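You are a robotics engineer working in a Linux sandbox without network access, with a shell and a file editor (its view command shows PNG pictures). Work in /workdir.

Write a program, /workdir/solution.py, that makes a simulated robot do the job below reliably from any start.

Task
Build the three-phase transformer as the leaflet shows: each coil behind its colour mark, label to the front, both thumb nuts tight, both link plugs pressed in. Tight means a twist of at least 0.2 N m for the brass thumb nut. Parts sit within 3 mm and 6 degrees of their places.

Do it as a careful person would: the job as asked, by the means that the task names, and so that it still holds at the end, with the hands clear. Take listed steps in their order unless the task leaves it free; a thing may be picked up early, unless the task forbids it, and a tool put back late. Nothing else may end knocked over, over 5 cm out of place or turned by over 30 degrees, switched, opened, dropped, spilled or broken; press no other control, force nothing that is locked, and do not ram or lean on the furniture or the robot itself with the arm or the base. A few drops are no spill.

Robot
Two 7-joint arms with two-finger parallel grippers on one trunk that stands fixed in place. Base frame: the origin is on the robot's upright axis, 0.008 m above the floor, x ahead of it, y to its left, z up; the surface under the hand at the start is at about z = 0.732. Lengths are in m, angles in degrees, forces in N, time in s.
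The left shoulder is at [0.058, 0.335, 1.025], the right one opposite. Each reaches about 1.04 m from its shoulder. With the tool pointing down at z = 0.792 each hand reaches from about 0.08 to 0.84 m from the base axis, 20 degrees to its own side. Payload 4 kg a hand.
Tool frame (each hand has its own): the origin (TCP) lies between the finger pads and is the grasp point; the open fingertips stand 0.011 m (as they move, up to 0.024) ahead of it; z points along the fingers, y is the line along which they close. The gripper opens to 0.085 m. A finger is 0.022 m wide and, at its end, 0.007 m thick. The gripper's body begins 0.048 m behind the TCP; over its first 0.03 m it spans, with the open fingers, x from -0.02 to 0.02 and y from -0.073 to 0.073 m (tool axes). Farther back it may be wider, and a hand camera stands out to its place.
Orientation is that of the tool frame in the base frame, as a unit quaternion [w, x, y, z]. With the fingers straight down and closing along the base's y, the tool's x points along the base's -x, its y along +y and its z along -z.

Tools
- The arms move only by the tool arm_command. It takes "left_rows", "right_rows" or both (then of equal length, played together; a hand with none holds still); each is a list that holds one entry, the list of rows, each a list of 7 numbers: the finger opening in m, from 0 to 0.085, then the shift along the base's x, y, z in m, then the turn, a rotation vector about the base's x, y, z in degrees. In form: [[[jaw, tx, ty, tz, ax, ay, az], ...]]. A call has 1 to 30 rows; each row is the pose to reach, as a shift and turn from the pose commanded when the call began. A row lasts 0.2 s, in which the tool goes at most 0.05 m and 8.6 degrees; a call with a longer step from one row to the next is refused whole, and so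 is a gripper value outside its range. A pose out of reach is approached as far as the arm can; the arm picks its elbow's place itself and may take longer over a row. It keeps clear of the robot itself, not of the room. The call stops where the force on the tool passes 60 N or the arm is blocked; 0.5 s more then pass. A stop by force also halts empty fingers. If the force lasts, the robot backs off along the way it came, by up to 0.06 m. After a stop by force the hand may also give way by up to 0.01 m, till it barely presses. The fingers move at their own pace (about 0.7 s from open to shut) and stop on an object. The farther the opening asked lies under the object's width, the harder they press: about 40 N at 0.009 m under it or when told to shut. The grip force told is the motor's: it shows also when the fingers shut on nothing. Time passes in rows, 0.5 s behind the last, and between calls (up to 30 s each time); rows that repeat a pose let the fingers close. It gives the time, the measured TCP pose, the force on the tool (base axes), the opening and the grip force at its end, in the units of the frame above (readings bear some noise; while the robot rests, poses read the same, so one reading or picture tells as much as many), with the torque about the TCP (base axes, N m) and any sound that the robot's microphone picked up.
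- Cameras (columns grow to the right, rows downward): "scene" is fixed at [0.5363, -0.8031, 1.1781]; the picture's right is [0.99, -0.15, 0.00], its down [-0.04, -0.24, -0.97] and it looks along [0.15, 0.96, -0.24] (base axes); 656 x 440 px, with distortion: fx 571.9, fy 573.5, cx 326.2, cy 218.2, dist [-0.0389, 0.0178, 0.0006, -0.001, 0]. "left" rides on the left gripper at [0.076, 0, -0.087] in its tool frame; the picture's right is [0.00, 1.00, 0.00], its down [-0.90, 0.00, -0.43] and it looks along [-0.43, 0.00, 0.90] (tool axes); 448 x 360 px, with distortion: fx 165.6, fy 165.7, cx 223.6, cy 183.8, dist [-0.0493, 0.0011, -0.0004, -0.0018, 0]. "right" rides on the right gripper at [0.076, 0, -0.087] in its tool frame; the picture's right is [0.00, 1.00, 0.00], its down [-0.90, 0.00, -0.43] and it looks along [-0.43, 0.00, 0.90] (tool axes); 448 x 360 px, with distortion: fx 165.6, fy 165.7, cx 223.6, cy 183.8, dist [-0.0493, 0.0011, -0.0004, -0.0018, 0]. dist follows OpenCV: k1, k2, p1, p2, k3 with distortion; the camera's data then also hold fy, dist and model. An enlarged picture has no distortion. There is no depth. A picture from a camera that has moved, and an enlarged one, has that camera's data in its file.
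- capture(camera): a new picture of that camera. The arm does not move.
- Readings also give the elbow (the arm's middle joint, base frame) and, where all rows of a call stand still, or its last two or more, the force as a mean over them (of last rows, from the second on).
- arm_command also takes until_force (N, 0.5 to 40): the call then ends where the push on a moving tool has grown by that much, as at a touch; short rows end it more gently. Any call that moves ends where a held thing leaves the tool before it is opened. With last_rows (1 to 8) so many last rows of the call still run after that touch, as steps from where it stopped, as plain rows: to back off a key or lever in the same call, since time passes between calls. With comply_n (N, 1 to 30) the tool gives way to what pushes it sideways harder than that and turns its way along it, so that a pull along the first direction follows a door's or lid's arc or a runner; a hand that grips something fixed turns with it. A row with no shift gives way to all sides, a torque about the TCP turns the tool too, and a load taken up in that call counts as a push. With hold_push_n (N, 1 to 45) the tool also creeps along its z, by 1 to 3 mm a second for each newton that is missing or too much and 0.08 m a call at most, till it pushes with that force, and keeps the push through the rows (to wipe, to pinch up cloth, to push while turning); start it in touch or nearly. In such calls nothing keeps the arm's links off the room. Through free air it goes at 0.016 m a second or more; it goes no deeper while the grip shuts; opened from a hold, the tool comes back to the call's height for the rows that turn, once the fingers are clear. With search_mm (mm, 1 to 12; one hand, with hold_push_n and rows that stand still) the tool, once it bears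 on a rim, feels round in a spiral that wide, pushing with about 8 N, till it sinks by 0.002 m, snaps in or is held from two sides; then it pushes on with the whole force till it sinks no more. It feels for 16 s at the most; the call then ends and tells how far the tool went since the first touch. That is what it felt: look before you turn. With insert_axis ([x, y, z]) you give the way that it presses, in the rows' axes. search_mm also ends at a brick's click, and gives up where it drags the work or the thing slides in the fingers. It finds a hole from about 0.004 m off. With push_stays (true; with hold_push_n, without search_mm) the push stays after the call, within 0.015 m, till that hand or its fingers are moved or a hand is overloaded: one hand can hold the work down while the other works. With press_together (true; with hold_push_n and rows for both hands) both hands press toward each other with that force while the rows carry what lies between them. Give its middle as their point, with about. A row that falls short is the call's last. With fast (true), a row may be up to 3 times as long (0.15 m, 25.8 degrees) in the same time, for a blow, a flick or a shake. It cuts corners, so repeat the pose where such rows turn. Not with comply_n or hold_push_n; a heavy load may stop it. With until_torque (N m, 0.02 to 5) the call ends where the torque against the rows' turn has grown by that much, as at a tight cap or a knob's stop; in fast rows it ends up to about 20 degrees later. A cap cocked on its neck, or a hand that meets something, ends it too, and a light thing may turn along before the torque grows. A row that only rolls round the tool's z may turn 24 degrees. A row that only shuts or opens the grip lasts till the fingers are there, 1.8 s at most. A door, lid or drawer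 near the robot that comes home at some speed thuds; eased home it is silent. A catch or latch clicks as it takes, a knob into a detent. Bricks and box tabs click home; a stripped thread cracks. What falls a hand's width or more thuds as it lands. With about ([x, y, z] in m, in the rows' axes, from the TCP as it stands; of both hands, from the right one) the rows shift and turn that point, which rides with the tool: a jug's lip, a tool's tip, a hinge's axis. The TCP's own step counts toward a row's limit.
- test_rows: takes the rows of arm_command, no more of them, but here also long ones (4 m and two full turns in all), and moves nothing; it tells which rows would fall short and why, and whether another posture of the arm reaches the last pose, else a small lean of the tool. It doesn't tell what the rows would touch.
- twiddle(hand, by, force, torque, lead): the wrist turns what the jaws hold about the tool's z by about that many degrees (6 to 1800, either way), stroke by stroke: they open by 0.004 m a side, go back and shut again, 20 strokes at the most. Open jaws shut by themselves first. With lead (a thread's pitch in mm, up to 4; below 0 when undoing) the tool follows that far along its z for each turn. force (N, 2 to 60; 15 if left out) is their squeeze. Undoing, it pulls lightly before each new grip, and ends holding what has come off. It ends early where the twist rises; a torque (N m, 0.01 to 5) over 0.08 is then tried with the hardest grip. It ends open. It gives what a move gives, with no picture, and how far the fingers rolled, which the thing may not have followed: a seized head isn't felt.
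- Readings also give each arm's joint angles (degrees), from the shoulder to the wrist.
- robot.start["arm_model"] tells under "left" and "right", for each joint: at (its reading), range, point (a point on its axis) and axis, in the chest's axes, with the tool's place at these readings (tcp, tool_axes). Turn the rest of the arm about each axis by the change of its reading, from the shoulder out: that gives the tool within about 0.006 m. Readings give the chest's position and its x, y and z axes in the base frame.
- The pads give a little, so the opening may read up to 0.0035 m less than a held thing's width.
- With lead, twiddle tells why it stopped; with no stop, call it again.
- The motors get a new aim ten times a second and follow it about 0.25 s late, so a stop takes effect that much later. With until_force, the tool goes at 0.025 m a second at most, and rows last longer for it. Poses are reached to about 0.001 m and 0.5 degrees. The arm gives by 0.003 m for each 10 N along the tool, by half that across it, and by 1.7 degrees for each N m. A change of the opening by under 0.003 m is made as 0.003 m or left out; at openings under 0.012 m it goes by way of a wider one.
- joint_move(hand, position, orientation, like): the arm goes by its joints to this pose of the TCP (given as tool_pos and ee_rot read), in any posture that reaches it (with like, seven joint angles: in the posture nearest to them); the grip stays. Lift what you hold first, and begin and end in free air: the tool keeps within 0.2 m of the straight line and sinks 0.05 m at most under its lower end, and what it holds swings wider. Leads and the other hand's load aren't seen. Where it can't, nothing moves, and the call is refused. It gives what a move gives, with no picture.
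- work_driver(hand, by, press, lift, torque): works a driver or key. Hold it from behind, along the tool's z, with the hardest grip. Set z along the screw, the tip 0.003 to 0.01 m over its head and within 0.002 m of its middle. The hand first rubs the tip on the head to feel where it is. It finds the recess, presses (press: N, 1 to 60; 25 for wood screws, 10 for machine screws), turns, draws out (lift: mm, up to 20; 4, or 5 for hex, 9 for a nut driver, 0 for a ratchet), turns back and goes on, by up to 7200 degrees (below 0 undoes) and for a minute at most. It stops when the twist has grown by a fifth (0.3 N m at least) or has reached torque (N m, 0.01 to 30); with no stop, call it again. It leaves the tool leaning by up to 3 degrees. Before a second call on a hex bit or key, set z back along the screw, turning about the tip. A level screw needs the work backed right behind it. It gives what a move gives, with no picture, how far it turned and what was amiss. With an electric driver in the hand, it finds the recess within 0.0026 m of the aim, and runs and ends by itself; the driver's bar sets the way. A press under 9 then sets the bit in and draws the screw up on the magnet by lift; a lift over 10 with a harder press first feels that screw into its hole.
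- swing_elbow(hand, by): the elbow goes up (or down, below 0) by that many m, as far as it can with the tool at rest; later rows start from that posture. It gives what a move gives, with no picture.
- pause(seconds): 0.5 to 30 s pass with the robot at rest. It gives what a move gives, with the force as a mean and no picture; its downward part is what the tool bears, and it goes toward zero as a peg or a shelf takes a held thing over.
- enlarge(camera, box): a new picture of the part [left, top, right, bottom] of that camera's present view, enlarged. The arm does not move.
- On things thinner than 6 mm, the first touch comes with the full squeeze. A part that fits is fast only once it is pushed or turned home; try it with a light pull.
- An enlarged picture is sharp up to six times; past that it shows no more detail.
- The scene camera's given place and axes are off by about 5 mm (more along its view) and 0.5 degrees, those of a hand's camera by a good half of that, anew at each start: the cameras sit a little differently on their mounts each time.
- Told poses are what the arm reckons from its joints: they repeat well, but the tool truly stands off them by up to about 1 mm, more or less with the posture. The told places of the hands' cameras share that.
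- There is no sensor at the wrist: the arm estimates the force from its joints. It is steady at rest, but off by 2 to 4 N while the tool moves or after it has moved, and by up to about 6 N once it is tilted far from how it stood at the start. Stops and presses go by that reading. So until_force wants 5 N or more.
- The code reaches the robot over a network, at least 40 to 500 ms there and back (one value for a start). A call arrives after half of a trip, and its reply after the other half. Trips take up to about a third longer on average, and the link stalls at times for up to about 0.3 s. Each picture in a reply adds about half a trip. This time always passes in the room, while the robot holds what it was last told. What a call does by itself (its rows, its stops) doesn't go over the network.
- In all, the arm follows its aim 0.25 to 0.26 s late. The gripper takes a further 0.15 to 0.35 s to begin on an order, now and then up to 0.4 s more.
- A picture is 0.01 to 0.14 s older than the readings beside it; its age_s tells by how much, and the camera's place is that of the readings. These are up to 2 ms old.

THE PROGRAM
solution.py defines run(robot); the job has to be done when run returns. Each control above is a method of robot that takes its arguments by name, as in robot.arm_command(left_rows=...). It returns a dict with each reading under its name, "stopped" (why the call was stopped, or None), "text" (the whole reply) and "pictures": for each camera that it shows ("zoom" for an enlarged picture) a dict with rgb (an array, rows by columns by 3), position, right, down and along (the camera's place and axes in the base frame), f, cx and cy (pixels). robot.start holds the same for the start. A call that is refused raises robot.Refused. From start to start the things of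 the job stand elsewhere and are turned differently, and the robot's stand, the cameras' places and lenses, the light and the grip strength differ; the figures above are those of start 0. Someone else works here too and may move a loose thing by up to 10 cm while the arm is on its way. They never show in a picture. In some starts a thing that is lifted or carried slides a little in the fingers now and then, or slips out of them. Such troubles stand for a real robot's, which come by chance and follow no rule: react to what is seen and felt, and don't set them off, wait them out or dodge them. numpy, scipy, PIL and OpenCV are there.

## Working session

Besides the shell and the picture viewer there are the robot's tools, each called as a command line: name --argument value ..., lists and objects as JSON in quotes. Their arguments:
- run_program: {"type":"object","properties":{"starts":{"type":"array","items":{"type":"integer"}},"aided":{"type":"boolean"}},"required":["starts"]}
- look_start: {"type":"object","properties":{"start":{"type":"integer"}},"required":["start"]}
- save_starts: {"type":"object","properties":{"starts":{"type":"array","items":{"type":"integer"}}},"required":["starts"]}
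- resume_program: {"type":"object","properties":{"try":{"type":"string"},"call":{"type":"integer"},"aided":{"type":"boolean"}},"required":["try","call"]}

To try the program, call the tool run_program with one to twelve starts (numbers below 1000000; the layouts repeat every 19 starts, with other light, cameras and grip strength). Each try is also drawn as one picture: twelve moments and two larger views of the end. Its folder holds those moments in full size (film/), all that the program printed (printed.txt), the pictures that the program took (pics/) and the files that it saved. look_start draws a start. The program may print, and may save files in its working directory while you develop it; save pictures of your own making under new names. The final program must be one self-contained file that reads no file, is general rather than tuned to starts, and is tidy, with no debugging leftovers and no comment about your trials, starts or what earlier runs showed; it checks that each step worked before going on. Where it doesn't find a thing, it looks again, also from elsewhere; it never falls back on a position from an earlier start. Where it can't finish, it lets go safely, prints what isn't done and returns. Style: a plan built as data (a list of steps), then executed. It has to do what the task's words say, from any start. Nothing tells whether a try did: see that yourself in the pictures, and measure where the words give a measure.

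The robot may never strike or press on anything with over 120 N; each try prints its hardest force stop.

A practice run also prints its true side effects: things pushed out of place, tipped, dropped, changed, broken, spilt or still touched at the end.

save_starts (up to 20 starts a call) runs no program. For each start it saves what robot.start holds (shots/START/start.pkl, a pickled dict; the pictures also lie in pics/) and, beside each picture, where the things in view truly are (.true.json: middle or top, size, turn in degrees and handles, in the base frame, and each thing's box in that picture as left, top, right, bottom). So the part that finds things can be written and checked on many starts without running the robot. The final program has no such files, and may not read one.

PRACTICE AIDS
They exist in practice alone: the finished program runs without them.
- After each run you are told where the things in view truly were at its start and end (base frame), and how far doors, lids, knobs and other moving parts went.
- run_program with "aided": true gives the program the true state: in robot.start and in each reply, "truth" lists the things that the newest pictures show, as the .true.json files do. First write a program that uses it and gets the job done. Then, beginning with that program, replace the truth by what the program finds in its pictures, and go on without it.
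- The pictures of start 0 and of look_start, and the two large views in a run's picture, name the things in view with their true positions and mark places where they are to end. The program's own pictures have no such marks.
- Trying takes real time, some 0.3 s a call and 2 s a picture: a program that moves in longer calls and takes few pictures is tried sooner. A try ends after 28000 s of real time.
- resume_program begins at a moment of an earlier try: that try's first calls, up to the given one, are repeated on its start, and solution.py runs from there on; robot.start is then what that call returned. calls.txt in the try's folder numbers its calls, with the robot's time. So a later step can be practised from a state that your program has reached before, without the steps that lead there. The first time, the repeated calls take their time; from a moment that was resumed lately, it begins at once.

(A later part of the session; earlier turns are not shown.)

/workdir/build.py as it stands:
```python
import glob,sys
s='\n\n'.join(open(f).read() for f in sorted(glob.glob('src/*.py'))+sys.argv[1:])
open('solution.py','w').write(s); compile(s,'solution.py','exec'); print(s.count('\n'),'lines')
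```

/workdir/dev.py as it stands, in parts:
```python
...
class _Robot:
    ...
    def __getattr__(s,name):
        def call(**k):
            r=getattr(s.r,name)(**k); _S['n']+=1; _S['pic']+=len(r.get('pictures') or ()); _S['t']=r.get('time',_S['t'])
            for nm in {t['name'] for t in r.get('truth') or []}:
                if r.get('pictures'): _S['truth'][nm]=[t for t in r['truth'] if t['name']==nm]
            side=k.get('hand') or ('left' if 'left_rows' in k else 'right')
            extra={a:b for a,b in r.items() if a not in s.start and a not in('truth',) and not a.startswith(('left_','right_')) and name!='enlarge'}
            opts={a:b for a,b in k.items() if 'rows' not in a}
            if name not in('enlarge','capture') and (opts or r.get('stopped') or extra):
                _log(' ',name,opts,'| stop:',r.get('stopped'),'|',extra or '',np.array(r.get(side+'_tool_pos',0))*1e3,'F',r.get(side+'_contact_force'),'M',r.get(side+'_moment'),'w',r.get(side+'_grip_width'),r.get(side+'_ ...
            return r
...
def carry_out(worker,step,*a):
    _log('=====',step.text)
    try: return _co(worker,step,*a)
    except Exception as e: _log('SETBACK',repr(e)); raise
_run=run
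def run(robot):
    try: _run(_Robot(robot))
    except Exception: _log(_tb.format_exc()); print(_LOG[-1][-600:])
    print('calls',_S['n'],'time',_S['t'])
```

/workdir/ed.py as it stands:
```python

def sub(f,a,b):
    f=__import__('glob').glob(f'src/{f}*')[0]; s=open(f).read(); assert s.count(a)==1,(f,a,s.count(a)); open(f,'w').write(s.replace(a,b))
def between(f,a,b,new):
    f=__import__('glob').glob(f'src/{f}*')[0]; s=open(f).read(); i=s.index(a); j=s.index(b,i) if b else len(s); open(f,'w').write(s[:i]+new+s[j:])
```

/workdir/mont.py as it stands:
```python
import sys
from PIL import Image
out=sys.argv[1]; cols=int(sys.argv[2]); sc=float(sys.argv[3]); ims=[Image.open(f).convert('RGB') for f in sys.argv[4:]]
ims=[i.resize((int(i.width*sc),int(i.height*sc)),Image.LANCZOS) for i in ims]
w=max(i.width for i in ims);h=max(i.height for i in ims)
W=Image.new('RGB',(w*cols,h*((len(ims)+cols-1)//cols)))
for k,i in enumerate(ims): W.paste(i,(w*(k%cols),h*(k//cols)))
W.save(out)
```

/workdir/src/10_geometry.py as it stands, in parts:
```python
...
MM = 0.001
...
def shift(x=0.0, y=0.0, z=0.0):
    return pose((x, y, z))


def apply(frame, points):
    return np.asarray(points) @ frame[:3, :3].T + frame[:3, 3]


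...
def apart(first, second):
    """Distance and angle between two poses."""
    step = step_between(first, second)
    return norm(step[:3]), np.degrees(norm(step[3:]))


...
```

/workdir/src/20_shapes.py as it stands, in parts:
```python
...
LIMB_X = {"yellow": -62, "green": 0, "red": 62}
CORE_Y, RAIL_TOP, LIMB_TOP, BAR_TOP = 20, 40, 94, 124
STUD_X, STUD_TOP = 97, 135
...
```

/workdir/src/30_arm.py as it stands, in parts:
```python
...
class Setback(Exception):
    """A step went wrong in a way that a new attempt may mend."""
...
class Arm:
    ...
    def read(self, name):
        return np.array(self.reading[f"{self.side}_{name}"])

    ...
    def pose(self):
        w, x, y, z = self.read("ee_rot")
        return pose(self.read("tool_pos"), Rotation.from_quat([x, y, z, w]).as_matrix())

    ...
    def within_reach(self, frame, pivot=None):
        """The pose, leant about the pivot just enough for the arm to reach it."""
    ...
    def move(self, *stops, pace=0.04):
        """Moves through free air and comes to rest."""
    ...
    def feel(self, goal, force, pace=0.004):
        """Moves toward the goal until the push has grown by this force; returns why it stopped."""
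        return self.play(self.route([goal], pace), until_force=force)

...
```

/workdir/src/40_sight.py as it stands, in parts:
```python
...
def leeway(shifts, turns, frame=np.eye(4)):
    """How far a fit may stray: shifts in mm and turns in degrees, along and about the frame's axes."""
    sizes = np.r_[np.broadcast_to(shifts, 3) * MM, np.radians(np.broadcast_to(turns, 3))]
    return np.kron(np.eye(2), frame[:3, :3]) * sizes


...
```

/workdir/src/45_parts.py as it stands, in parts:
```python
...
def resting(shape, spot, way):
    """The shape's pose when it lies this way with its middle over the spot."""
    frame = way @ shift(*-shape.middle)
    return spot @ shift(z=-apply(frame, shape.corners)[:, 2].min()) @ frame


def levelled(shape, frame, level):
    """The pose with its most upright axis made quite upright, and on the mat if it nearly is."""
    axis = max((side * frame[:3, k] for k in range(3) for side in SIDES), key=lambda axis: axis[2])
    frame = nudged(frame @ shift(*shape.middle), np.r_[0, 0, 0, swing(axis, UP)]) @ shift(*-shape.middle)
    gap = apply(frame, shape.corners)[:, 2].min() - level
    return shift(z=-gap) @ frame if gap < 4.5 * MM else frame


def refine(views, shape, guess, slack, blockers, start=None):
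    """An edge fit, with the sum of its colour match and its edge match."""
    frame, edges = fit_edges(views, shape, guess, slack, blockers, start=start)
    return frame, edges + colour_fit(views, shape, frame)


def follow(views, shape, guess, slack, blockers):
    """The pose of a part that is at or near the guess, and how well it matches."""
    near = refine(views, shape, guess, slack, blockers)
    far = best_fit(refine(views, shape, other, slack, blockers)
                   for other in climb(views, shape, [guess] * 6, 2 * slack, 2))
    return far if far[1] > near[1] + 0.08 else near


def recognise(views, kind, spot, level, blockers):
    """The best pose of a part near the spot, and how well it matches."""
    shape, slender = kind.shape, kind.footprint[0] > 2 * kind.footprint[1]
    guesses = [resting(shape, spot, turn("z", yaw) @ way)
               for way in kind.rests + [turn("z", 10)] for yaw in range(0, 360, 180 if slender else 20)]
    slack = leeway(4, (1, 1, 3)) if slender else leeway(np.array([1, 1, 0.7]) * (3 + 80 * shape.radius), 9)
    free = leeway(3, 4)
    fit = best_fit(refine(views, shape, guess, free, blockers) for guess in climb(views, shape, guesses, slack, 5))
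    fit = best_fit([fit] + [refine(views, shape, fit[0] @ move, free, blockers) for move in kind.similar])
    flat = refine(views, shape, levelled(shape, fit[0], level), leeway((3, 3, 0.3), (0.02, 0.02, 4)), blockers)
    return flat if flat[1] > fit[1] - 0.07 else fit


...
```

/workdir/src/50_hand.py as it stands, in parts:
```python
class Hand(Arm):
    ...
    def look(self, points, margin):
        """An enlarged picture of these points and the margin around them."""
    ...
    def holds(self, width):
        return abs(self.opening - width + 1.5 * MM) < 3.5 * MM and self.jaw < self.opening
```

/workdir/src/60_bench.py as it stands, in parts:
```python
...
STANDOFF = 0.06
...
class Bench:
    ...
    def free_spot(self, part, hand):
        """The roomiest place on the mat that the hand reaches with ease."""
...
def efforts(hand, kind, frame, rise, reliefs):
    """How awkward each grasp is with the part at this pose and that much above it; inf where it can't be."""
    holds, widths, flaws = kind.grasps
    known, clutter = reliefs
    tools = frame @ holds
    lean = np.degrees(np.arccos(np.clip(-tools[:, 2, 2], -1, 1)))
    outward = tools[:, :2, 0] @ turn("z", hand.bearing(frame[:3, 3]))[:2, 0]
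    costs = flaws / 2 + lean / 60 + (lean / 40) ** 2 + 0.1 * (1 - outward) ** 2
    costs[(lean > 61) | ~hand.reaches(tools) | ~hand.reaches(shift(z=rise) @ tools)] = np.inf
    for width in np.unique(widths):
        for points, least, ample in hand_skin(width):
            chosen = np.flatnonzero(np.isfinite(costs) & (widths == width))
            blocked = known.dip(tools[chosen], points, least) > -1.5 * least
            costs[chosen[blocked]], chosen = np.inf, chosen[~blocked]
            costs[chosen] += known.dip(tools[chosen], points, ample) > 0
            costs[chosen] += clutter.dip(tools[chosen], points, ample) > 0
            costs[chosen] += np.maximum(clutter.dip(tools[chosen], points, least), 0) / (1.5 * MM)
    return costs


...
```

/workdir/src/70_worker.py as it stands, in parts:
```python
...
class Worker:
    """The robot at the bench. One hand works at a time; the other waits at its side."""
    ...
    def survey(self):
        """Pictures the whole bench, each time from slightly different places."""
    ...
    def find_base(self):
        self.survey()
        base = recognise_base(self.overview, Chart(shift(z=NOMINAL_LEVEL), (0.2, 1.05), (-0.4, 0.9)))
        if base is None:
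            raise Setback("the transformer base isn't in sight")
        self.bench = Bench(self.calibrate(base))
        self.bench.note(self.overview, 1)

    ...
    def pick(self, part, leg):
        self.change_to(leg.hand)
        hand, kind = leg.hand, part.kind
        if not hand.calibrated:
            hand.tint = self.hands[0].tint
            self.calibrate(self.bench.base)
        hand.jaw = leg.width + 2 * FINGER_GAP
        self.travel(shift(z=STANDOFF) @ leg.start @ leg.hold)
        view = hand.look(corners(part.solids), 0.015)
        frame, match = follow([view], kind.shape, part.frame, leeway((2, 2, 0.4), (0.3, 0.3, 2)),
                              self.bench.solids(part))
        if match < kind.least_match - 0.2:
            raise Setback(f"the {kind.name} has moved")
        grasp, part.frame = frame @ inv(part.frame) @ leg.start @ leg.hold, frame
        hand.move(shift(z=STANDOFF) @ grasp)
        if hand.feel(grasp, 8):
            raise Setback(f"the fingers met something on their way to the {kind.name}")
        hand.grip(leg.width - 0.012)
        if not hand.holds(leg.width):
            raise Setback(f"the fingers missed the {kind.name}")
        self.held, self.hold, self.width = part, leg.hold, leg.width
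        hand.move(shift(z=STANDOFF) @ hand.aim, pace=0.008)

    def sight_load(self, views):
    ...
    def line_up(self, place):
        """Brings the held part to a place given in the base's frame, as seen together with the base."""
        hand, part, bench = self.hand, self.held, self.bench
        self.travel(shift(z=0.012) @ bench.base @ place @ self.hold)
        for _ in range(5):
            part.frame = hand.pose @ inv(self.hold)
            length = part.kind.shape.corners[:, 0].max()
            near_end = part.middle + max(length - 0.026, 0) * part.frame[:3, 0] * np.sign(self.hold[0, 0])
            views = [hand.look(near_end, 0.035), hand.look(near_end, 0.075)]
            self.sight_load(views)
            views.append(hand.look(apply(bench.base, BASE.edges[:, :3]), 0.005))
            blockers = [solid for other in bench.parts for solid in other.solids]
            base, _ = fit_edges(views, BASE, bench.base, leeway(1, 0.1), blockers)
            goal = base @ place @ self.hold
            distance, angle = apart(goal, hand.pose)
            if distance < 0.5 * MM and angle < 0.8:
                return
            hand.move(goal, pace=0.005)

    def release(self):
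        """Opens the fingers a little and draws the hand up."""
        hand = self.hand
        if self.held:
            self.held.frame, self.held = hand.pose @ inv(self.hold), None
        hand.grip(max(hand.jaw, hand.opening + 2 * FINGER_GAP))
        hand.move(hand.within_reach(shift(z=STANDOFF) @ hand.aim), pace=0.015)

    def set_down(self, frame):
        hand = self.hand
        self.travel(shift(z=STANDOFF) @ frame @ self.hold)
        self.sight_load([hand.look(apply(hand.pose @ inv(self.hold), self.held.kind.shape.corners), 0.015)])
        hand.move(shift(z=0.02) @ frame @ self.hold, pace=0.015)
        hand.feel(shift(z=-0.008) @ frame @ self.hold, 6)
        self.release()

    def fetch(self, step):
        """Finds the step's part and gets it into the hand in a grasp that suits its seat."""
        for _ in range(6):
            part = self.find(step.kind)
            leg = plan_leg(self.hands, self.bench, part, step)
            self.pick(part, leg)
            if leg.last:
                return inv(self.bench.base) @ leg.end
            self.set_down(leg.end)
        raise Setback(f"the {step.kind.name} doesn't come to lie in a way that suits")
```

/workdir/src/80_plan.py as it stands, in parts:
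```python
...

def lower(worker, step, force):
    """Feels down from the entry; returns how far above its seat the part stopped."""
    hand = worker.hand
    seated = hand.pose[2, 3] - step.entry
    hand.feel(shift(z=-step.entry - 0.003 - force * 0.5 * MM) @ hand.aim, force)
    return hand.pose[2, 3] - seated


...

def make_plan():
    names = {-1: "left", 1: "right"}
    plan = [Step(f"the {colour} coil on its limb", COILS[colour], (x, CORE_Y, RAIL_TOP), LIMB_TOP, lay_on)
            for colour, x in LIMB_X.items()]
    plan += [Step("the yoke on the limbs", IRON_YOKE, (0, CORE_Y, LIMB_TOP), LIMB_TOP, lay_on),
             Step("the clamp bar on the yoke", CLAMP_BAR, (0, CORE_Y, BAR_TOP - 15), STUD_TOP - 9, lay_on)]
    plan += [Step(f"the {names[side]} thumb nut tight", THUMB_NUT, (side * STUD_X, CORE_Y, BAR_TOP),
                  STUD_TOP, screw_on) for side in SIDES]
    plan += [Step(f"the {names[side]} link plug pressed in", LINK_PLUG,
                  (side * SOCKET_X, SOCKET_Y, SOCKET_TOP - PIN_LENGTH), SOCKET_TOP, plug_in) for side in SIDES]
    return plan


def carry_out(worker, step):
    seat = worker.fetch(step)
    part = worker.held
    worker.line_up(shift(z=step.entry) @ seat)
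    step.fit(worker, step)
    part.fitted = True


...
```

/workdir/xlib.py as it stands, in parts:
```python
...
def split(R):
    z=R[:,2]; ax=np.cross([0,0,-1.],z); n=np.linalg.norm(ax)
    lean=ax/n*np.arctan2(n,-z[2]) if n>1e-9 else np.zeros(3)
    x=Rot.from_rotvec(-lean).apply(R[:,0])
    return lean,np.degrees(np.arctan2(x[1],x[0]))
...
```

```bash
cd /workdir && python3 - <<'E'
from ed import *
sub('60','lean / 60 + (lean / 40) ** 2','lean / 40 + (lean / 45) ** 2')
sub('70','''    def fetch(self, step):''','''    def recover(self):
        """Frees the hand after a setback; a part that it still holds goes back onto the mat."""
        hand, part = self.hand, self.held
        if part and hand.holds(self.width):
            hand.move(hand.within_reach(shift(z=STANDOFF) @ hand.aim), pace=0.008)
            self.set_down(resting(part.kind.shape, self.bench.free_spot(part, hand), self.lay))
        else:
            self.release()
            if part:
                self.bench.parts.remove(part)
                self.survey()

    def fetch(self, step):''')
sub('70','''        self.held, self.hold, self.width = part, leg.hold, leg.width
''','''        self.held, self.hold, self.width = part, leg.hold, leg.width
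        self.lay = pose(axes=(inv(self.bench.origin) @ levelled(kind.shape, frame, 0))[:3, :3])
''')
between('80','def run(robot)',None,'''def run(robot):
    worker = Worker(robot)
    worker.find_base()
    for step in make_plan():
        for attempt in range(3):
            try:
                carry_out(worker, step)
                break
            except Setback:
                if attempt == 2:
                    raise
                worker.recover()
''')
s=open('dev.py').read().replace("a not in('truth',)","a not in('truth',) and 'allow' not in a and 'stopped' not in a"); open('dev.py','w').write(s)
E
python3 build.py dev.py
```

```text
1510 lines
```

run_program --starts '[2]' --aided true

```text
start 2: the program ran to its end; ended at 231 s after 150 calls; force stops 1, the hardest at 60 N; side effects: none; picture: runs/012_start2/film.png
truly, at the start (base frame, m): yellow coil middle [0.639, 0.477, 0.762], turned 94.0 degrees; green coil middle [0.733, 0.428, 0.762], turned -131.0 degrees; red coil middle [0.549, 0.483, 0.762], turned -109.0 degrees; iron yoke middle [0.658, 0.592, 0.748], turned -33.0 degrees; clamp bar middle [0.73, 0.236, 0.743], turned -110.0 degrees; brass thumb nut middle [0.633, 0.072, 0.744], turned -95.0 degrees; link plug middle [0.535, 0.077, 0.762], turned -90.0 degrees; brass thumb nut middle [0.73, 0.045, 0.744], turned -76.0 degrees; link plug middle [0.585, 0.077, 0.762], turned -90.0 degrees; transformer base middle [0.586, 0.262, 0.803], turned -90.0 degrees
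truly, at the end (base frame, m): yellow coil middle [0.607, 0.324, 0.8], turned -90.0 degrees; green coil middle [0.607, 0.262, 0.8], turned -90.0 degrees; red coil middle [0.607, 0.2, 0.8], turned -90.0 degrees; iron yoke middle [0.607, 0.261, 0.842], turned -90.0 degrees; clamp bar middle [0.733, 0.235, 0.743], turned -110.0 degrees; brass thumb nut middle [0.633, 0.072, 0.744], turned -95.0 degrees; link plug middle [0.535, 0.077, 0.762], turned -90.0 degrees; brass thumb nut middle [0.73, 0.045, 0.744], turned -76.0 degrees; link plug middle [0.585, 0.077, 0.762], turned -90.0 degrees; transformer base middle [0.586, 0.262, 0.803], turned -90.0 degrees; green terminal block middle [0.524, -0.036, 0.751], turned -84.0 degrees; orange terminal block middle [0.596, -0.036, 0.751], turned -97.0 degrees; orange plug-in relay middle [0.524, -0.102, 0.756], turned -96.0 degrees; fuse cartridge middle [0.669, -0.039, 0.761], turned -90.0 degrees; blue plug-in relay middle [0.596, -0.102, 0.756], turned -85.0 degrees
(resting(part.kind.shape, self.bench.free_spot(part, hand), self.lay))
    ~~~~~~~~~~~~~^^^^^^^^^^^^^^^^^^^^^^^^^^^^^^^^^^^^^^^^^^^^^^^^^^^^^^^^^^^^^^^^^^^^^^
  File "solution.py", line 1334, in set_down
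    self.sight_load([hand.look(apply(hand.pose @ inv(self.hold), self.held.kind.shape.corners), 0.015)])
    ~~~~~~~~~~~~~~~^^^^^^^^^^^^^^^^^^^^^^^^^^^^^^^^^^^^^^^^^^^^^^^^^^^^^^^^^^^^^^^^^^^^^^^^^^^^^^^^^^^^^
  File "solution.py", line 1301, in sight_load
    raise Setback(f"the {part.kind.name} isn't in the fingers as it was")
<run_path>.Setback: the clamp bar isn't in the fingers as it was

calls 150 time 230.7
```

```bash
cd /workdir && grep '^\[' runs/012_start2/log.txt | cut -c1-230; python3 mont.py tmp/a.png 4 0.9 $(ls runs/012_start2/pics/*zoom.png | tail -14) $(ls runs/012_start2/relief* | sed -n '1p;$p')
```

```text
[25 p12 t38] mount left [-0.6, 0.35, 1.2, 0.23, 0.06, -0.0] base [587.8 263.  735. ] -90.2 0.25
[25 p12 t38] ===== the yellow coil on its limb
[29 p14 t46] recognise yellow coil 1.53 col 0.56 at [640. 479. 761.] err [ 1.  2. -1.] dyaw -0 tilt 0/0
[29 p14 t46] recognise yellow coil 0.85 col 0.01 at [747.  443.8 781.7] err [108.  -33.2  19.7] dyaw -90 tilt 82/0
[29 p14 t46] leg left last tips [ 0.   0.  32.9] w 0.052000000000000005 | pick lean 0 roll 80 tipped 0 | put lean 0 roll -89 2.6s
[31 p15 t54] follow yellow coil 1.79 col 0.79 step(tool) [-0.6 -0.2  0.4 -0.   0.1  0. ] at [639.9 478.4 760.6] err [ 0.9  1.4 -1.4] dyaw -0 tilt 0/0
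[33 p15 t59]   arm_command {'until_force': 8} | stop: None |  [639.8 478.3 787.5] F [1.8, -1.5, 2.3] M [0.23, 0.28, 0.23] w 0.0624 0.0
[34 p15 t61] grip 40.0 -> 51.6 39.0 F [ 1.9 -1.   2.4]
[39 p17 t71] follow yellow coil 1.68 col 0.73 step(tool) [-0.5  0.2 -0.6 -0.2 -0.2 -0.2] at [607.3 325.7 872.1] err [ 1.3  1.7 -0.9] dyaw 0 tilt 1/0
[40 p18 t71]    base 0.76 [0.19, 0.31, 0.2, 0.01, 0.05, -0.02]
[43 p20 t73] follow yellow coil 1.65 col 0.72 step(tool) [ 0.1 -0.1 -0.1  0.1  0.1  0. ] at [608.2 325.  859.6] err [ 1.2  1.  -0.4] dyaw 1 tilt 1/1
[44 p21 t73]    base 0.76 [-0.04, 0.01, -0.03, 0.03, 0.06, -0.01]
[47 p23 t75] follow yellow coil 1.65 col 0.72 step(tool) [ 0.  -0.  -0.1  0.   0.  -0. ] at [607.7 325.1 859.4] err [ 0.7  1.1 -0.6] dyaw 1 tilt 0/0
[48 p24 t75]    base 0.75 [-0.13, 0.1, 0.12, 0.01, 0.07, 0.03]
[51 p26 t77] follow yellow coil 1.66 col 0.72 step(tool) [-0. -0. -0.  0. -0.  0.] at [607.8 325.1 859.5] err [ 0.8  1.1 -0.5] dyaw 1 tilt 0/0
[52 p27 t77]    base 0.75 [-0.14, 0.14, 0.11, -0.0, 0.04, 0.0]
[53 p27 t82]   arm_command {'until_force': 10} | stop: stopped in row 17 (left hand): the force on the tool changed by as much as was asked; the commanded pose now lies on the row's line, as far along as the tool got |  [608.3 324
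[53 p27 t82] lower gap -2.3
[54 p27 t83] grip 61.6 -> 61.9 0.1 F [ 1.3 -1.8  0.5]
[55 p27 t85] ===== the green coil on its limb
[59 p29 t92] recognise green coil 1.27 col 0.40 at [734.3 429.7 761.1] err [ 1.3  1.7 -0.9] dyaw -0 tilt 0/0
[59 p29 t92] leg left last tips [ 0.  -0.   5.4] w 0.052000000000000005 | pick lean 0 roll 41 tipped 0 | put lean 0 roll 97 2.4s
[61 p30 t98] follow green coil 1.79 col 0.79 step(tool) [-0.9  0.1  0.4  0.1  0.2 -0. ] at [733.8 429.  760.7] err [ 0.8  1.  -1.3] dyaw -0 tilt 0/0
[63 p30 t103]   arm_command {'until_force': 8} | stop: None |  [733.5 428.6 760.2] F [2.9, -1.8, 0.8] M [0.23, 0.41, 0.19] w 0.0619 0.1
[64 p30 t104] grip 40.0 -> 52.0 38.0 F [ 2.4 -2.   1.6]
[68 p32 t111] follow green coil 1.23 col 0.32 step(tool) [ 0.4 -0.  -0.1  0.1  0.   0. ] at [607.2 262.6 871.3] err [ 0.2  0.6 -0.7] dyaw 0 tilt 0/0
[69 p33 t111]    base 0.68 [-0.32, -0.31, 0.04, 0.06, 0.05, -0.02]
[72 p35 t113] follow green coil 1.19 col 0.28 step(tool) [-0.  0.  0. -0.  0. -0.] at [607.5 262.6 859. ] err [ 0.5  0.6 -1. ] dyaw 0 tilt 0/0
[73 p36 t113]    base 0.68 [-0.29, -0.34, -0.09, 0.07, 0.04, -0.03]
[76 p38 t115] follow green coil 1.18 col 0.28 step(tool) [ 0.  0. -0. -0. -0. -0.] at [607.  261.7 859.2] err [ 1.   0.7 -0.8] dyaw 0 tilt 0/0
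[77 p39 t115]    base 0.67 [-0.37, -0.38, 0.11, 0.07, 0.07, -0.01]
[78 p39 t120]   arm_command {'until_force': 10} | stop: stopped in row 17 (left hand): the force on the tool changed by as much as was asked; the commanded pose now lies on the row's line, as far along as the tool got |  [607.2 26
[78 p39 t120] lower gap -2.2
[79 p39 t121] grip 62.0 -> 61.6 0.1 F [ 1.2 -0.1  1.4]
[80 p39 t123] ===== the red coil on its limb
[84 p41 t129] recognise red coil 1.36 col 0.41 at [549.4 484.7 761.1] err [ 0.4  1.7 -0.9] dyaw 1 tilt 0/0
[84 p41 t129] leg left last tips [ 0.  -0.  12.3] w 0.052000000000000005 | pick lean 0 roll 54 tipped 0 | put lean 0 roll 104 2.7s
[86 p42 t136] follow red coil 1.76 col 0.77 step(tool) [-1.   0.2  0.5  0.   0.1  0.1] at [549.2 483.7 760.5] err [ 0.2  0.7 -1.5] dyaw 1 tilt 0/0
[88 p42 t141]   arm_command {'until_force': 8} | stop: None |  [549.  483.6 767.1] F [2.1, -0.7, 1.6] M [0.12, 0.4, 0.11] w 0.0616 0.0
[89 p42 t143] grip 40.0 -> 49.9 38.0 F [ 1.2 -1.2  2.9]
[93 p44 t150] follow red coil 1.58 col 0.66 step(tool) [-0.1  0.1 -0.4  0.2 -0.1  0.3] at [606.7 200.7 871.2] err [ 0.7  0.7 -0.8] dyaw 0 tilt 0/0
[94 p45 t150]    base 0.74 [-0.54, -0.47, 0.1, 0.08, 0.06, 0.05]
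[97 p47 t152] follow red coil 1.57 col 0.66 step(tool) [ 0.1 -0.   0.   0.   0.1  0. ] at [607.  200.  859.2] err [ 1.   0.  -0.8] dyaw -0 tilt 0/0
[98 p48 t152]    base 0.74 [-0.38, -0.3, 0.47, 0.09, 0.05, -0.05]
[99 p48 t157]   arm_command {'until_force': 10} | stop: stopped in row 17 (left hand): the force on the tool changed by as much as was asked; the commanded pose now lies on the row's line, as far along as the tool got |  [607.1 19
[99 p48 t157] lower gap -2.3
[100 p48 t158] grip 59.9 -> 60.4 0.1 F [ 1.7 -0.6  1.3]
[101 p48 t160] ===== the yoke on the limbs
[105 p50 t166] recognise iron yoke 1.80 col 0.88 at [659.  594.8 746.2] err [ 1.   2.8 -1.8] dyaw -0 tilt 6/0
[105 p50 t166] recognise iron yoke 0.90 col 0.33 at [697.3 569.6 746. ] err [ 39.3 -22.4  -2. ] dyaw 180 tilt 6/0
[105 p50 t166] leg left last tips [ 0.  -0.   5.7] w 0.024 | pick lean 6 roll -57 tipped 0 | put lean 0 roll -83 1.0s
[107 p51 t172] follow iron yoke 1.90 col 0.99 step(tool) [-0.1  0.7 -0.1  0.  -0.   0.1] at [658.5 594.3 746.3] err [ 0.5  2.3 -1.7] dyaw -0 tilt 6/0
[109 p51 t178]   arm_command {'until_force': 8} | stop: None |  [657.7 592.8 763.1] F [2.9, -1.8, 1.3] M [0.25, 0.37, 0.21] w 0.0343 0.2
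[110 p51 t179] grip 12.0 -> 24.0 38.2 F [ 2.7 -3.2  1. ]
[115 p53 t187] follow iron yoke 1.48 col 0.61 step(tool) [-0.1 -0.1 -1.3 -0.  -0.9 -0.1] at [607.1 262.9 858.6] err [ 1.1  1.9 -0.4] dyaw 0 tilt 1/0
[116 p54 t187]    base 0.76 [-0.5, -0.52, -0.1, -0.05, 0.1, 0.03]
[119 p56 t189] follow iron yoke 1.56 col 0.62 step(tool) [-0.   0.  -0.3  0.   0.  -0. ] at [607.7 262.5 844.9] err [ 0.7  1.5 -1.1] dyaw -0 tilt 1/1
[120 p57 t189]    base 0.76 [-0.25, -0.2, 0.02, 0.0, 0.05, -0.05]
[123 p59 t191] follow iron yoke 1.57 col 0.62 step(tool) [-0.  -0.   0.1 -0.  -0.  -0. ] at [607.7 262.5 844.8] err [ 0.7  1.5 -1.2] dyaw -0 tilt 0/1
[124 p60 t191]    base 0.77 [-0.32, -0.12, -0.01, 0.02, 0.05, -0.03]
[127 p62 t193] follow iron yoke 1.57 col 0.62 step(tool) [-0.   0.  -0.1 -0.   0.   0. ] at [607.7 262.6 845. ] err [ 0.7  1.6 -1. ] dyaw -0 tilt 0/1
[128 p63 t193]    base 0.77 [-0.31, -0.12, -0.02, 0.02, 0.05, -0.04]
[131 p65 t194] follow iron yoke 1.57 col 0.62 step(tool) [-0.   0.   0.1 -0.  -0.  -0. ] at [606.9 262.3 845.7] err [ 0.9  1.3 -1.3] dyaw -0 tilt 1/1
[132 p66 t194]    base 0.77 [-0.18, -0.26, 0.18, 0.02, 0.03, -0.05]
[134 p66 t197]   arm_command {'until_force': 10} | stop: stopped in row 4 (left hand): the force on the tool changed by as much as was asked; the commanded pose now lies on the row's line, as far along as the tool got |  [607.3 26
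[134 p66 t197] lower gap -0.1
[135 p66 t199] grip 34.0 -> 34.3 0.0 F [ 1.4 -1.3  0.7]
[136 p66 t201] ===== the clamp bar on the yoke
[140 p68 t207] recognise clamp bar 1.98 col 1.00 at [731.  237.3 742.2] err [ 1.   1.3 -0.8] dyaw -180 tilt 0/0
[140 p68 t207] recognise clamp bar 0.96 col 0.41 at [753.4 299.2 742.3] err [23.4 63.2 -0.7] dyaw -180 tilt 0/0
[140 p68 t207] leg left last tips [ 0.  -0.   3.2] w 0.033 | pick lean 0 roll 78 tipped 0 | put lean 0 roll -83 1.4s
[142 p69 t214] follow clamp bar 1.93 col 0.99 step(tool) [-0.7  0.   0.6  0.   0.  -0.1] at [730.8 236.6 741.6] err [ 0.8  0.6 -1.4] dyaw -180 tilt 0/0
[144 p69 t219]   arm_command {'until_force': 8} | stop: None |  [730.9 236.3 760.4] F [2.1, -0.2, 1.7] M [0.07, 0.3, 0.11] w 0.0437 0.1
[145 p69 t221] grip 21.0 -> 33.1 38.4 F [ 1.9 -0.2  1. ]
[146 p69 t222]   arm_command {} | stop: stopped in row 4 (left hand): the force on the tool passed its limit at 60 N (the readings are from after the stop); the commanded pose is now the measured one | {'stops so far': '1, the har
[146 p69 t222] SETBACK Setback('a move ended early (stopped in row 4 (left hand): the force on the tool passed its limit at 60 N (the readings are from after the stop); the commanded pose is now the measured one)')
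[147 p69 t224]   arm_command {} | stop: None | {'stops so far': '1, the hardest at 60 N'} [731.4 236.6 833.3] F [2.5, -2.6, -0.4] M [0.36, 0.12, 0.06] w 0.0204 0.1
[148 p69 t229]   arm_command {} | stop: None | {'stops so far': '1, the hardest at 60 N'} [376.8 263.6 911.1] F [3.1, -1.5, -0.3] M [0.23, 0.58, 0.07] w 0.0204 0.0
[149 p69 t231]   arm_command {} | stop: None | {'stops so far': '1, the hardest at 60 N'} [377.  263.9 820.5] F [2.2, -2.0, 0.4] M [0.22, 0.28, -0.1] w 0.0204 0.0
[150 p70 t231] follow clamp bar -0.21 col -0.32 step(tool) [-39.3   0.3 -18.1  -1.9  32.9   2.6] at [364.1 226.7 819.2] err [-368.9   -8.3   76.2] dyaw 178 tilt 33/0
[150 p70 t231] Traceback (most recent call last):
```

View /workdir/tmp/a.png

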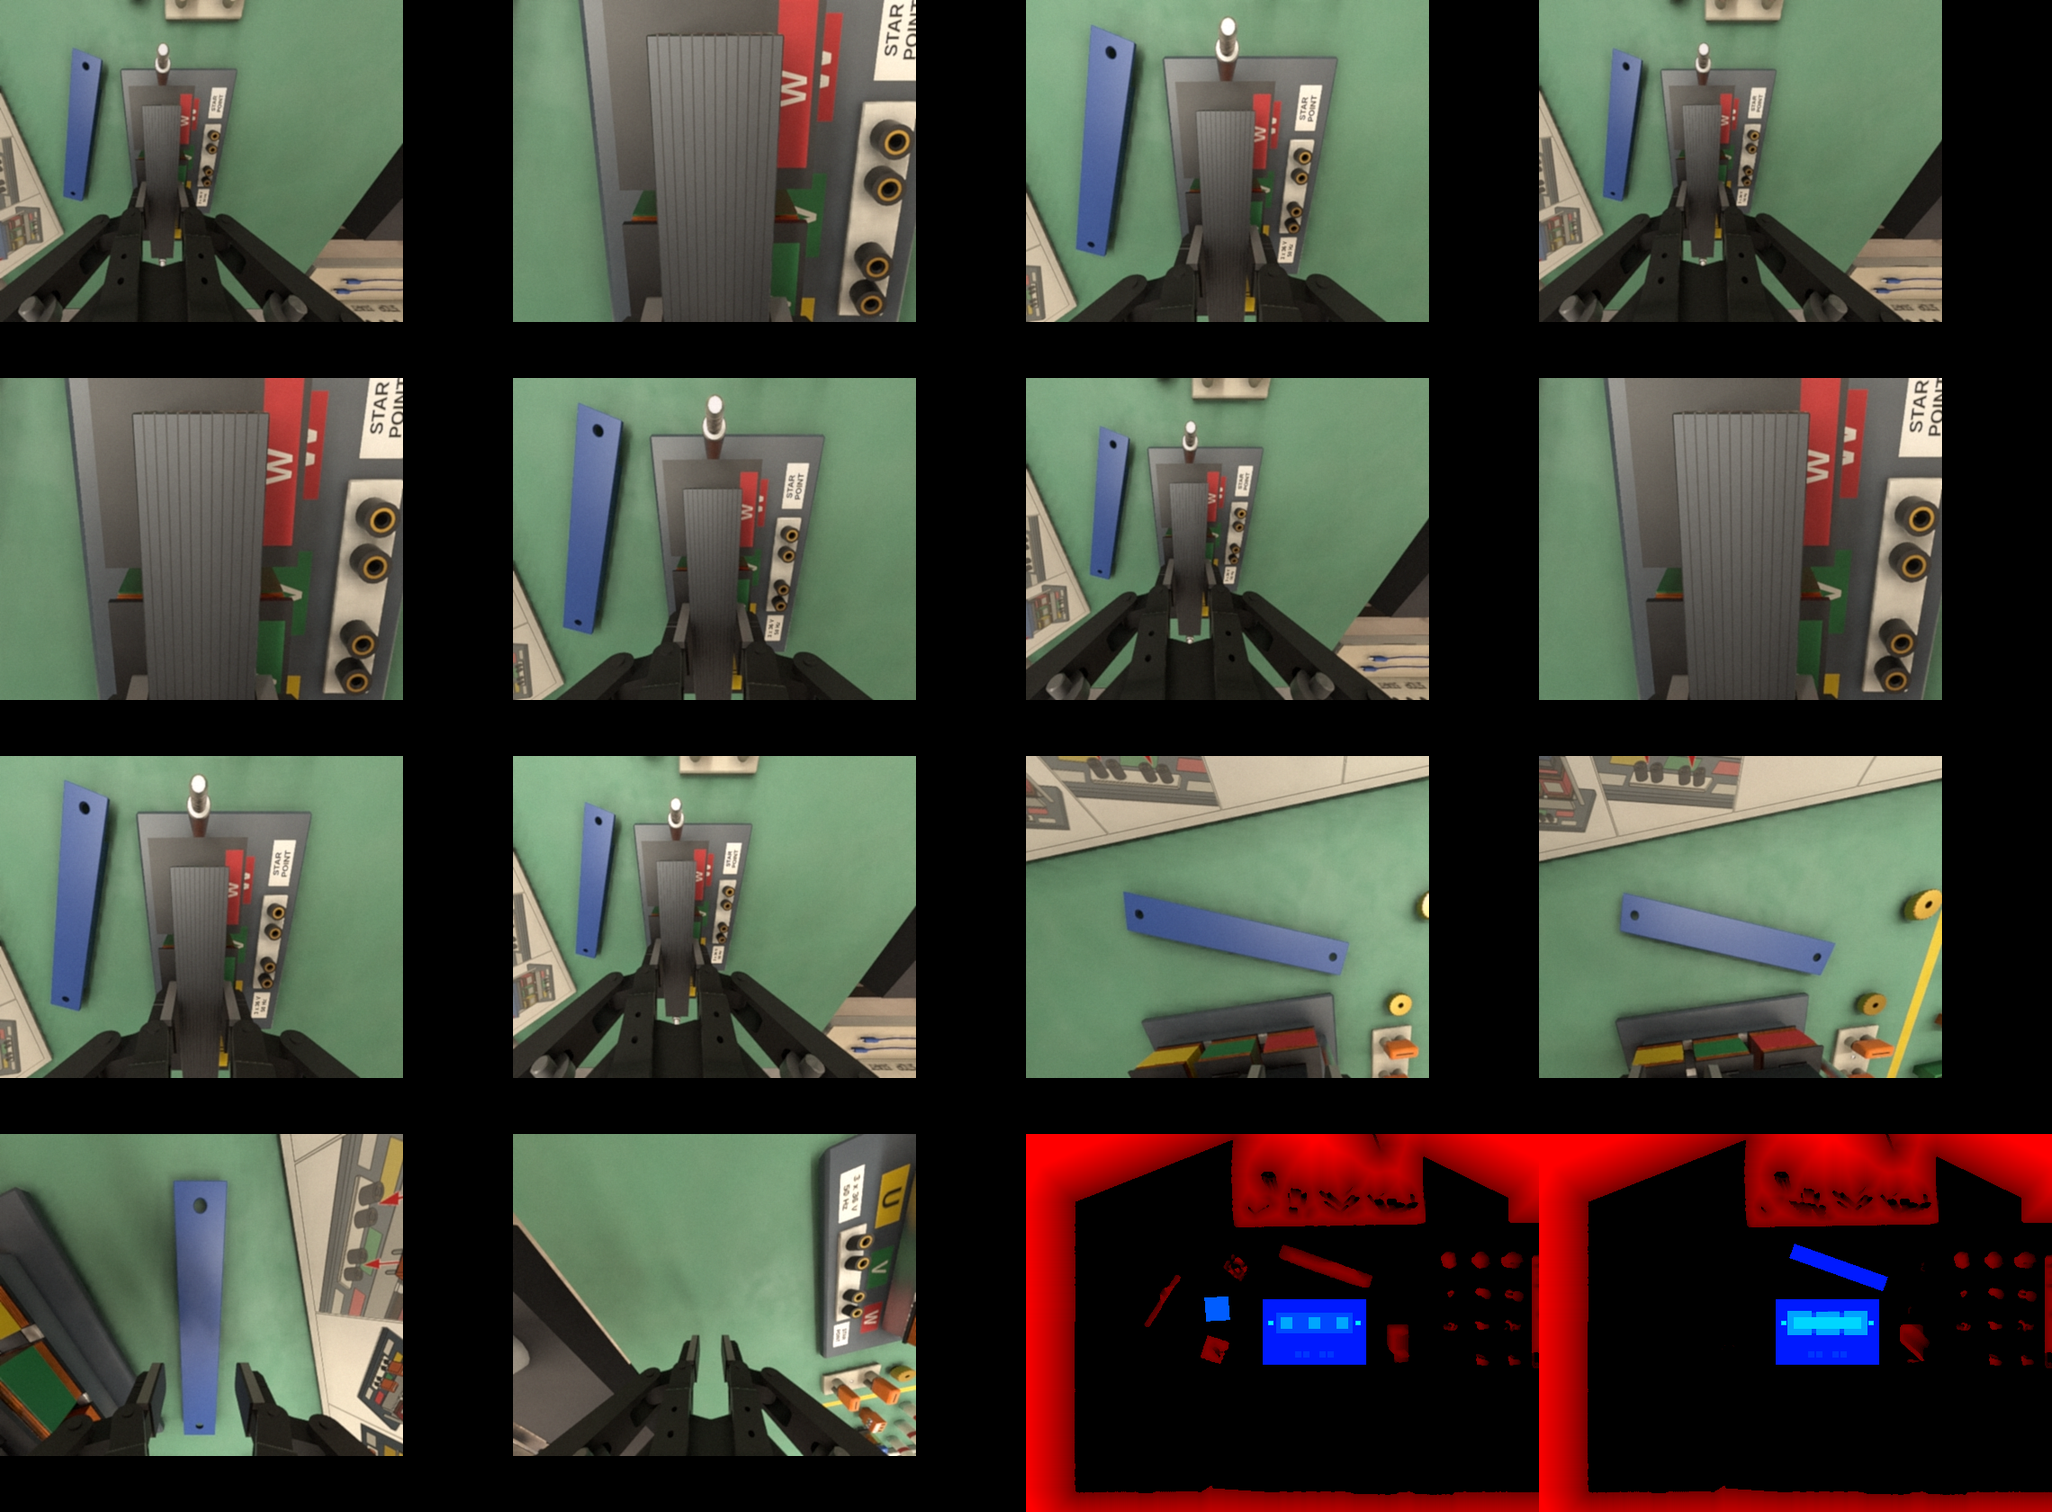

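```bash
cd /workdir && grep -E '^\[(14[5-7]|53|134) ' runs/012_start2/log.txt | cut -c1-520; tail -7 runs/012_start2/calls.txt; ls runs/012_start2/film
```

```text
[53 p27 t82]   arm_command {'until_force': 10} | stop: stopped in row 17 (left hand): the force on the tool changed by as much as was asked; the commanded pose now lies on the row's line, as far along as the tool got |  [608.3 324.1 825.7] F [1.5, -2.0, -1.7] M [0.29, 0.25, 0.08] w 0.0516 38.3
[53 p27 t82] lower gap -2.3
[134 p66 t197]   arm_command {'until_force': 10} | stop: stopped in row 4 (left hand): the force on the tool changed by as much as was asked; the commanded pose now lies on the row's line, as far along as the tool got |  [607.3 262.4 857.6] F [1.2, -1.6, -2.7] M [0.33, 0.29, 0.15] w 0.024 38.9
[134 p66 t197] lower gap -0.1
[145 p69 t221] grip 21.0 -> 33.1 38.4 F [ 1.9 -0.2  1. ]
[146 p69 t222]   arm_command {} | stop: stopped in row 4 (left hand): the force on the tool passed its limit at 60 N (the readings are from after the stop); the commanded pose is now the measured one | {'stops so far': '1, the hardest at 60 N'} [732.  236.6 774.3] F [2.0, -2.4, 0.7] M [0.38, 0.13, 0.04] w 0.034 0.4
[146 p69 t222] SETBACK Setback('a move ended early (stopped in row 4 (left hand): the force on the tool passed its limit at 60 N (the readings are from after the stop); the commanded pose is now the measured one)')
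[147 p69 t224]   arm_command {} | stop: None | {'stops so far': '1, the hardest at 60 N'} [731.4 236.6 833.3] F [2.5, -2.6, -0.4] M [0.36, 0.12, 0.06] w 0.0204 0.1
144 219.2 s arm_command
145 220.8 s arm_command
146 221.9 s arm_command
147 224.3 s arm_command
148 229.2 s arm_command
149 230.7 s arm_command
150 230.8 s enlarge
00_0s.png
01_13s.png
02_37s.png
03_54s.png
04_73s.png
05_89s.png
06_111s.png
07_127s.png
08_157s.png
09_177s.png
10_214s.png
11_231s.png
```

View /workdir/runs/012_start2/film.png

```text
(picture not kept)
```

```bash
cd /workdir && python3 - <<'E'
from ed import *
sub('50','and self.jaw < self.opening','and self.read("grip_force") > 8')
sub('20','BAR_TOP = 20, 40, 94, 124','BAR_TOP = 20, 38, 94, 124')
sub('45','flat = refine(views, shape, levelled(shape, fit[0], level), leeway((3, 3, 0.3), (0.02, 0.02, 4)), blockers)','flat = follow(views, shape, levelled(shape, fit[0], level), leeway((2, 2, 0.3), (0.02, 0.02, 3)), blockers)')
sub('45','fit[1] - 0.07','fit[1] - 0.1')
sub('70','''            distance, angle = apart(goal, hand.pose)
            if distance < 0.5 * MM and angle < 0.8:
                return
            hand.move(goal, pace=0.005)
''','''            distance, angle = apart(goal, hand.pose)
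            hand.move(goal, pace=0.005)
            if distance < 1.5 * MM and angle < 1.5:
                return goal
        raise Setback(f"the {part.kind.name} doesn't line up")
''')
between('80','def lower','def make_plan','''def lower(worker, seated, force):
    """Feels down toward the tool's seated pose; returns how far above it the tool stopped."""
    hand = worker.hand
    hand.feel(shift(z=-0.003 - force * 0.5 * MM) @ seated, force)
    return hand.pose[2, 3] - seated[2, 3]


def lay_on(worker, seated):
    gap = lower(worker, seated, 10)
    if gap > 2 * MM:
        raise Setback(f"the {worker.held.kind.name} stopped {gap / MM:.0f} mm above its seat")
    worker.release()


def screw_on(worker, seated):
    lower(worker, seated, 6)
    for _ in range(4):
        worker.hand.reading = worker.robot.twiddle(hand=worker.hand.side, by=1800, lead=1.0, torque=0.35)
        worker.hand.look(apply(worker.hand.pose, (0, 0, 0.02)), 0.035)
    worker.hand.aim, worker.hand.jaw = worker.hand.pose, worker.hand.opening
    worker.release()


def plug_in(worker, seated):
    lower(worker, seated, 40)
    worker.release()


''')
sub('80','''    worker.line_up(shift(z=step.entry) @ seat)
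    step.fit(worker, step)
''','''    step.fit(worker, shift(z=-step.entry) @ worker.line_up(shift(z=step.entry) @ seat))
''')
s=open('dev.py').read().replace("'| stop:',r.get('stopped'),","'| stop:',str(r.get('stopped')).split('; the commanded')[0].replace('the force on the tool changed by as much as was asked','TOUCH').replace('stopped in ',''),").replace("and 'stopped' not in a","and 'stop' not in a"); open('dev.py','w').write(s)
E
python3 build.py dev.py
```

```text
1510 lines
```

run_program --starts '[2]' --aided true

```text
start 2: the program ran to its end; ended at 669 s after 268 calls; force stops 0; side effects: tf nut1 is still touched; picture: runs/013_start2/film.png
truly, at the start (base frame, m): yellow coil middle [0.639, 0.477, 0.762], turned 94.0 degrees; green coil middle [0.733, 0.428, 0.762], turned -131.0 degrees; red coil middle [0.549, 0.483, 0.762], turned -109.0 degrees; iron yoke middle [0.658, 0.592, 0.748], turned -33.0 degrees; clamp bar middle [0.73, 0.236, 0.743], turned -110.0 degrees; brass thumb nut middle [0.633, 0.072, 0.744], turned -95.0 degrees; link plug middle [0.535, 0.077, 0.762], turned -90.0 degrees; brass thumb nut middle [0.73, 0.045, 0.744], turned -76.0 degrees; link plug middle [0.585, 0.077, 0.762], turned -90.0 degrees; transformer base middle [0.586, 0.262, 0.803], turned -90.0 degrees
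truly, at the end (base frame, m): yellow coil middle [0.607, 0.323, 0.8], turned -90.0 degrees; green coil middle [0.607, 0.261, 0.8], turned -90.0 degrees; red coil middle [0.606, 0.2, 0.8], turned -90.0 degrees; iron yoke middle [0.602, 0.261, 0.842], turned -92.0 degrees; clamp bar middle [0.603, 0.263, 0.86], turned 88.0 degrees; brass thumb nut middle [0.607, 0.359, 0.865], turned 96.0 degrees; link plug middle [0.535, 0.077, 0.762], turned -90.0 degrees; brass thumb nut middle [0.608, 0.164, 0.887], turned -104.0 degrees; link plug middle [0.585, 0.077, 0.762], turned -90.0 degrees; transformer base middle [0.586, 0.262, 0.803], turned -90.0 degrees; orange terminal block middle [0.596, -0.036, 0.751], turned -97.0 degrees; fuse cartridge middle [0.669, -0.039, 0.761], turned -90.0 degrees; green terminal block middle [0.524, -0.036, 0.751], turned -84.0 degrees; porcelain fuse cap middle [0.742, -0.035, 0.756], turned -10.0 degrees; blue plug-in relay middle [0.596, -0.102, 0.756], turned -85.0 degrees; fuse cartridge middle [0.673, -0.103, 0.761], turned -90.0 degrees
^^^^^^^^^^^
  File "solution.py", line 1446, in run
    carry_out(worker, step)
    ~~~~~~~~~^^^^^^^^^^^^^^
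  File "solution.py", line 1504, in carry_out
    try: return _co(worker,step,*a)
                ~~~^^^^^^^^^^^^^^^^
  File "solution.py", line 1436, in carry_out
    step.fit(worker, shift(z=-step.entry) @ worker.line_up(shift(z=step.entry) @ seat))
                                            ~~~~~~~~~~~~~~^^^^^^^^^^^^^^^^^^^^^^^^^^^^
  File "solution.py", line 1322, in line_up
    raise Setback(f"the {part.kind.name} doesn't line up")
<run_path>.Setback: the thumb nut doesn't line up

calls 268 time 669.0
```

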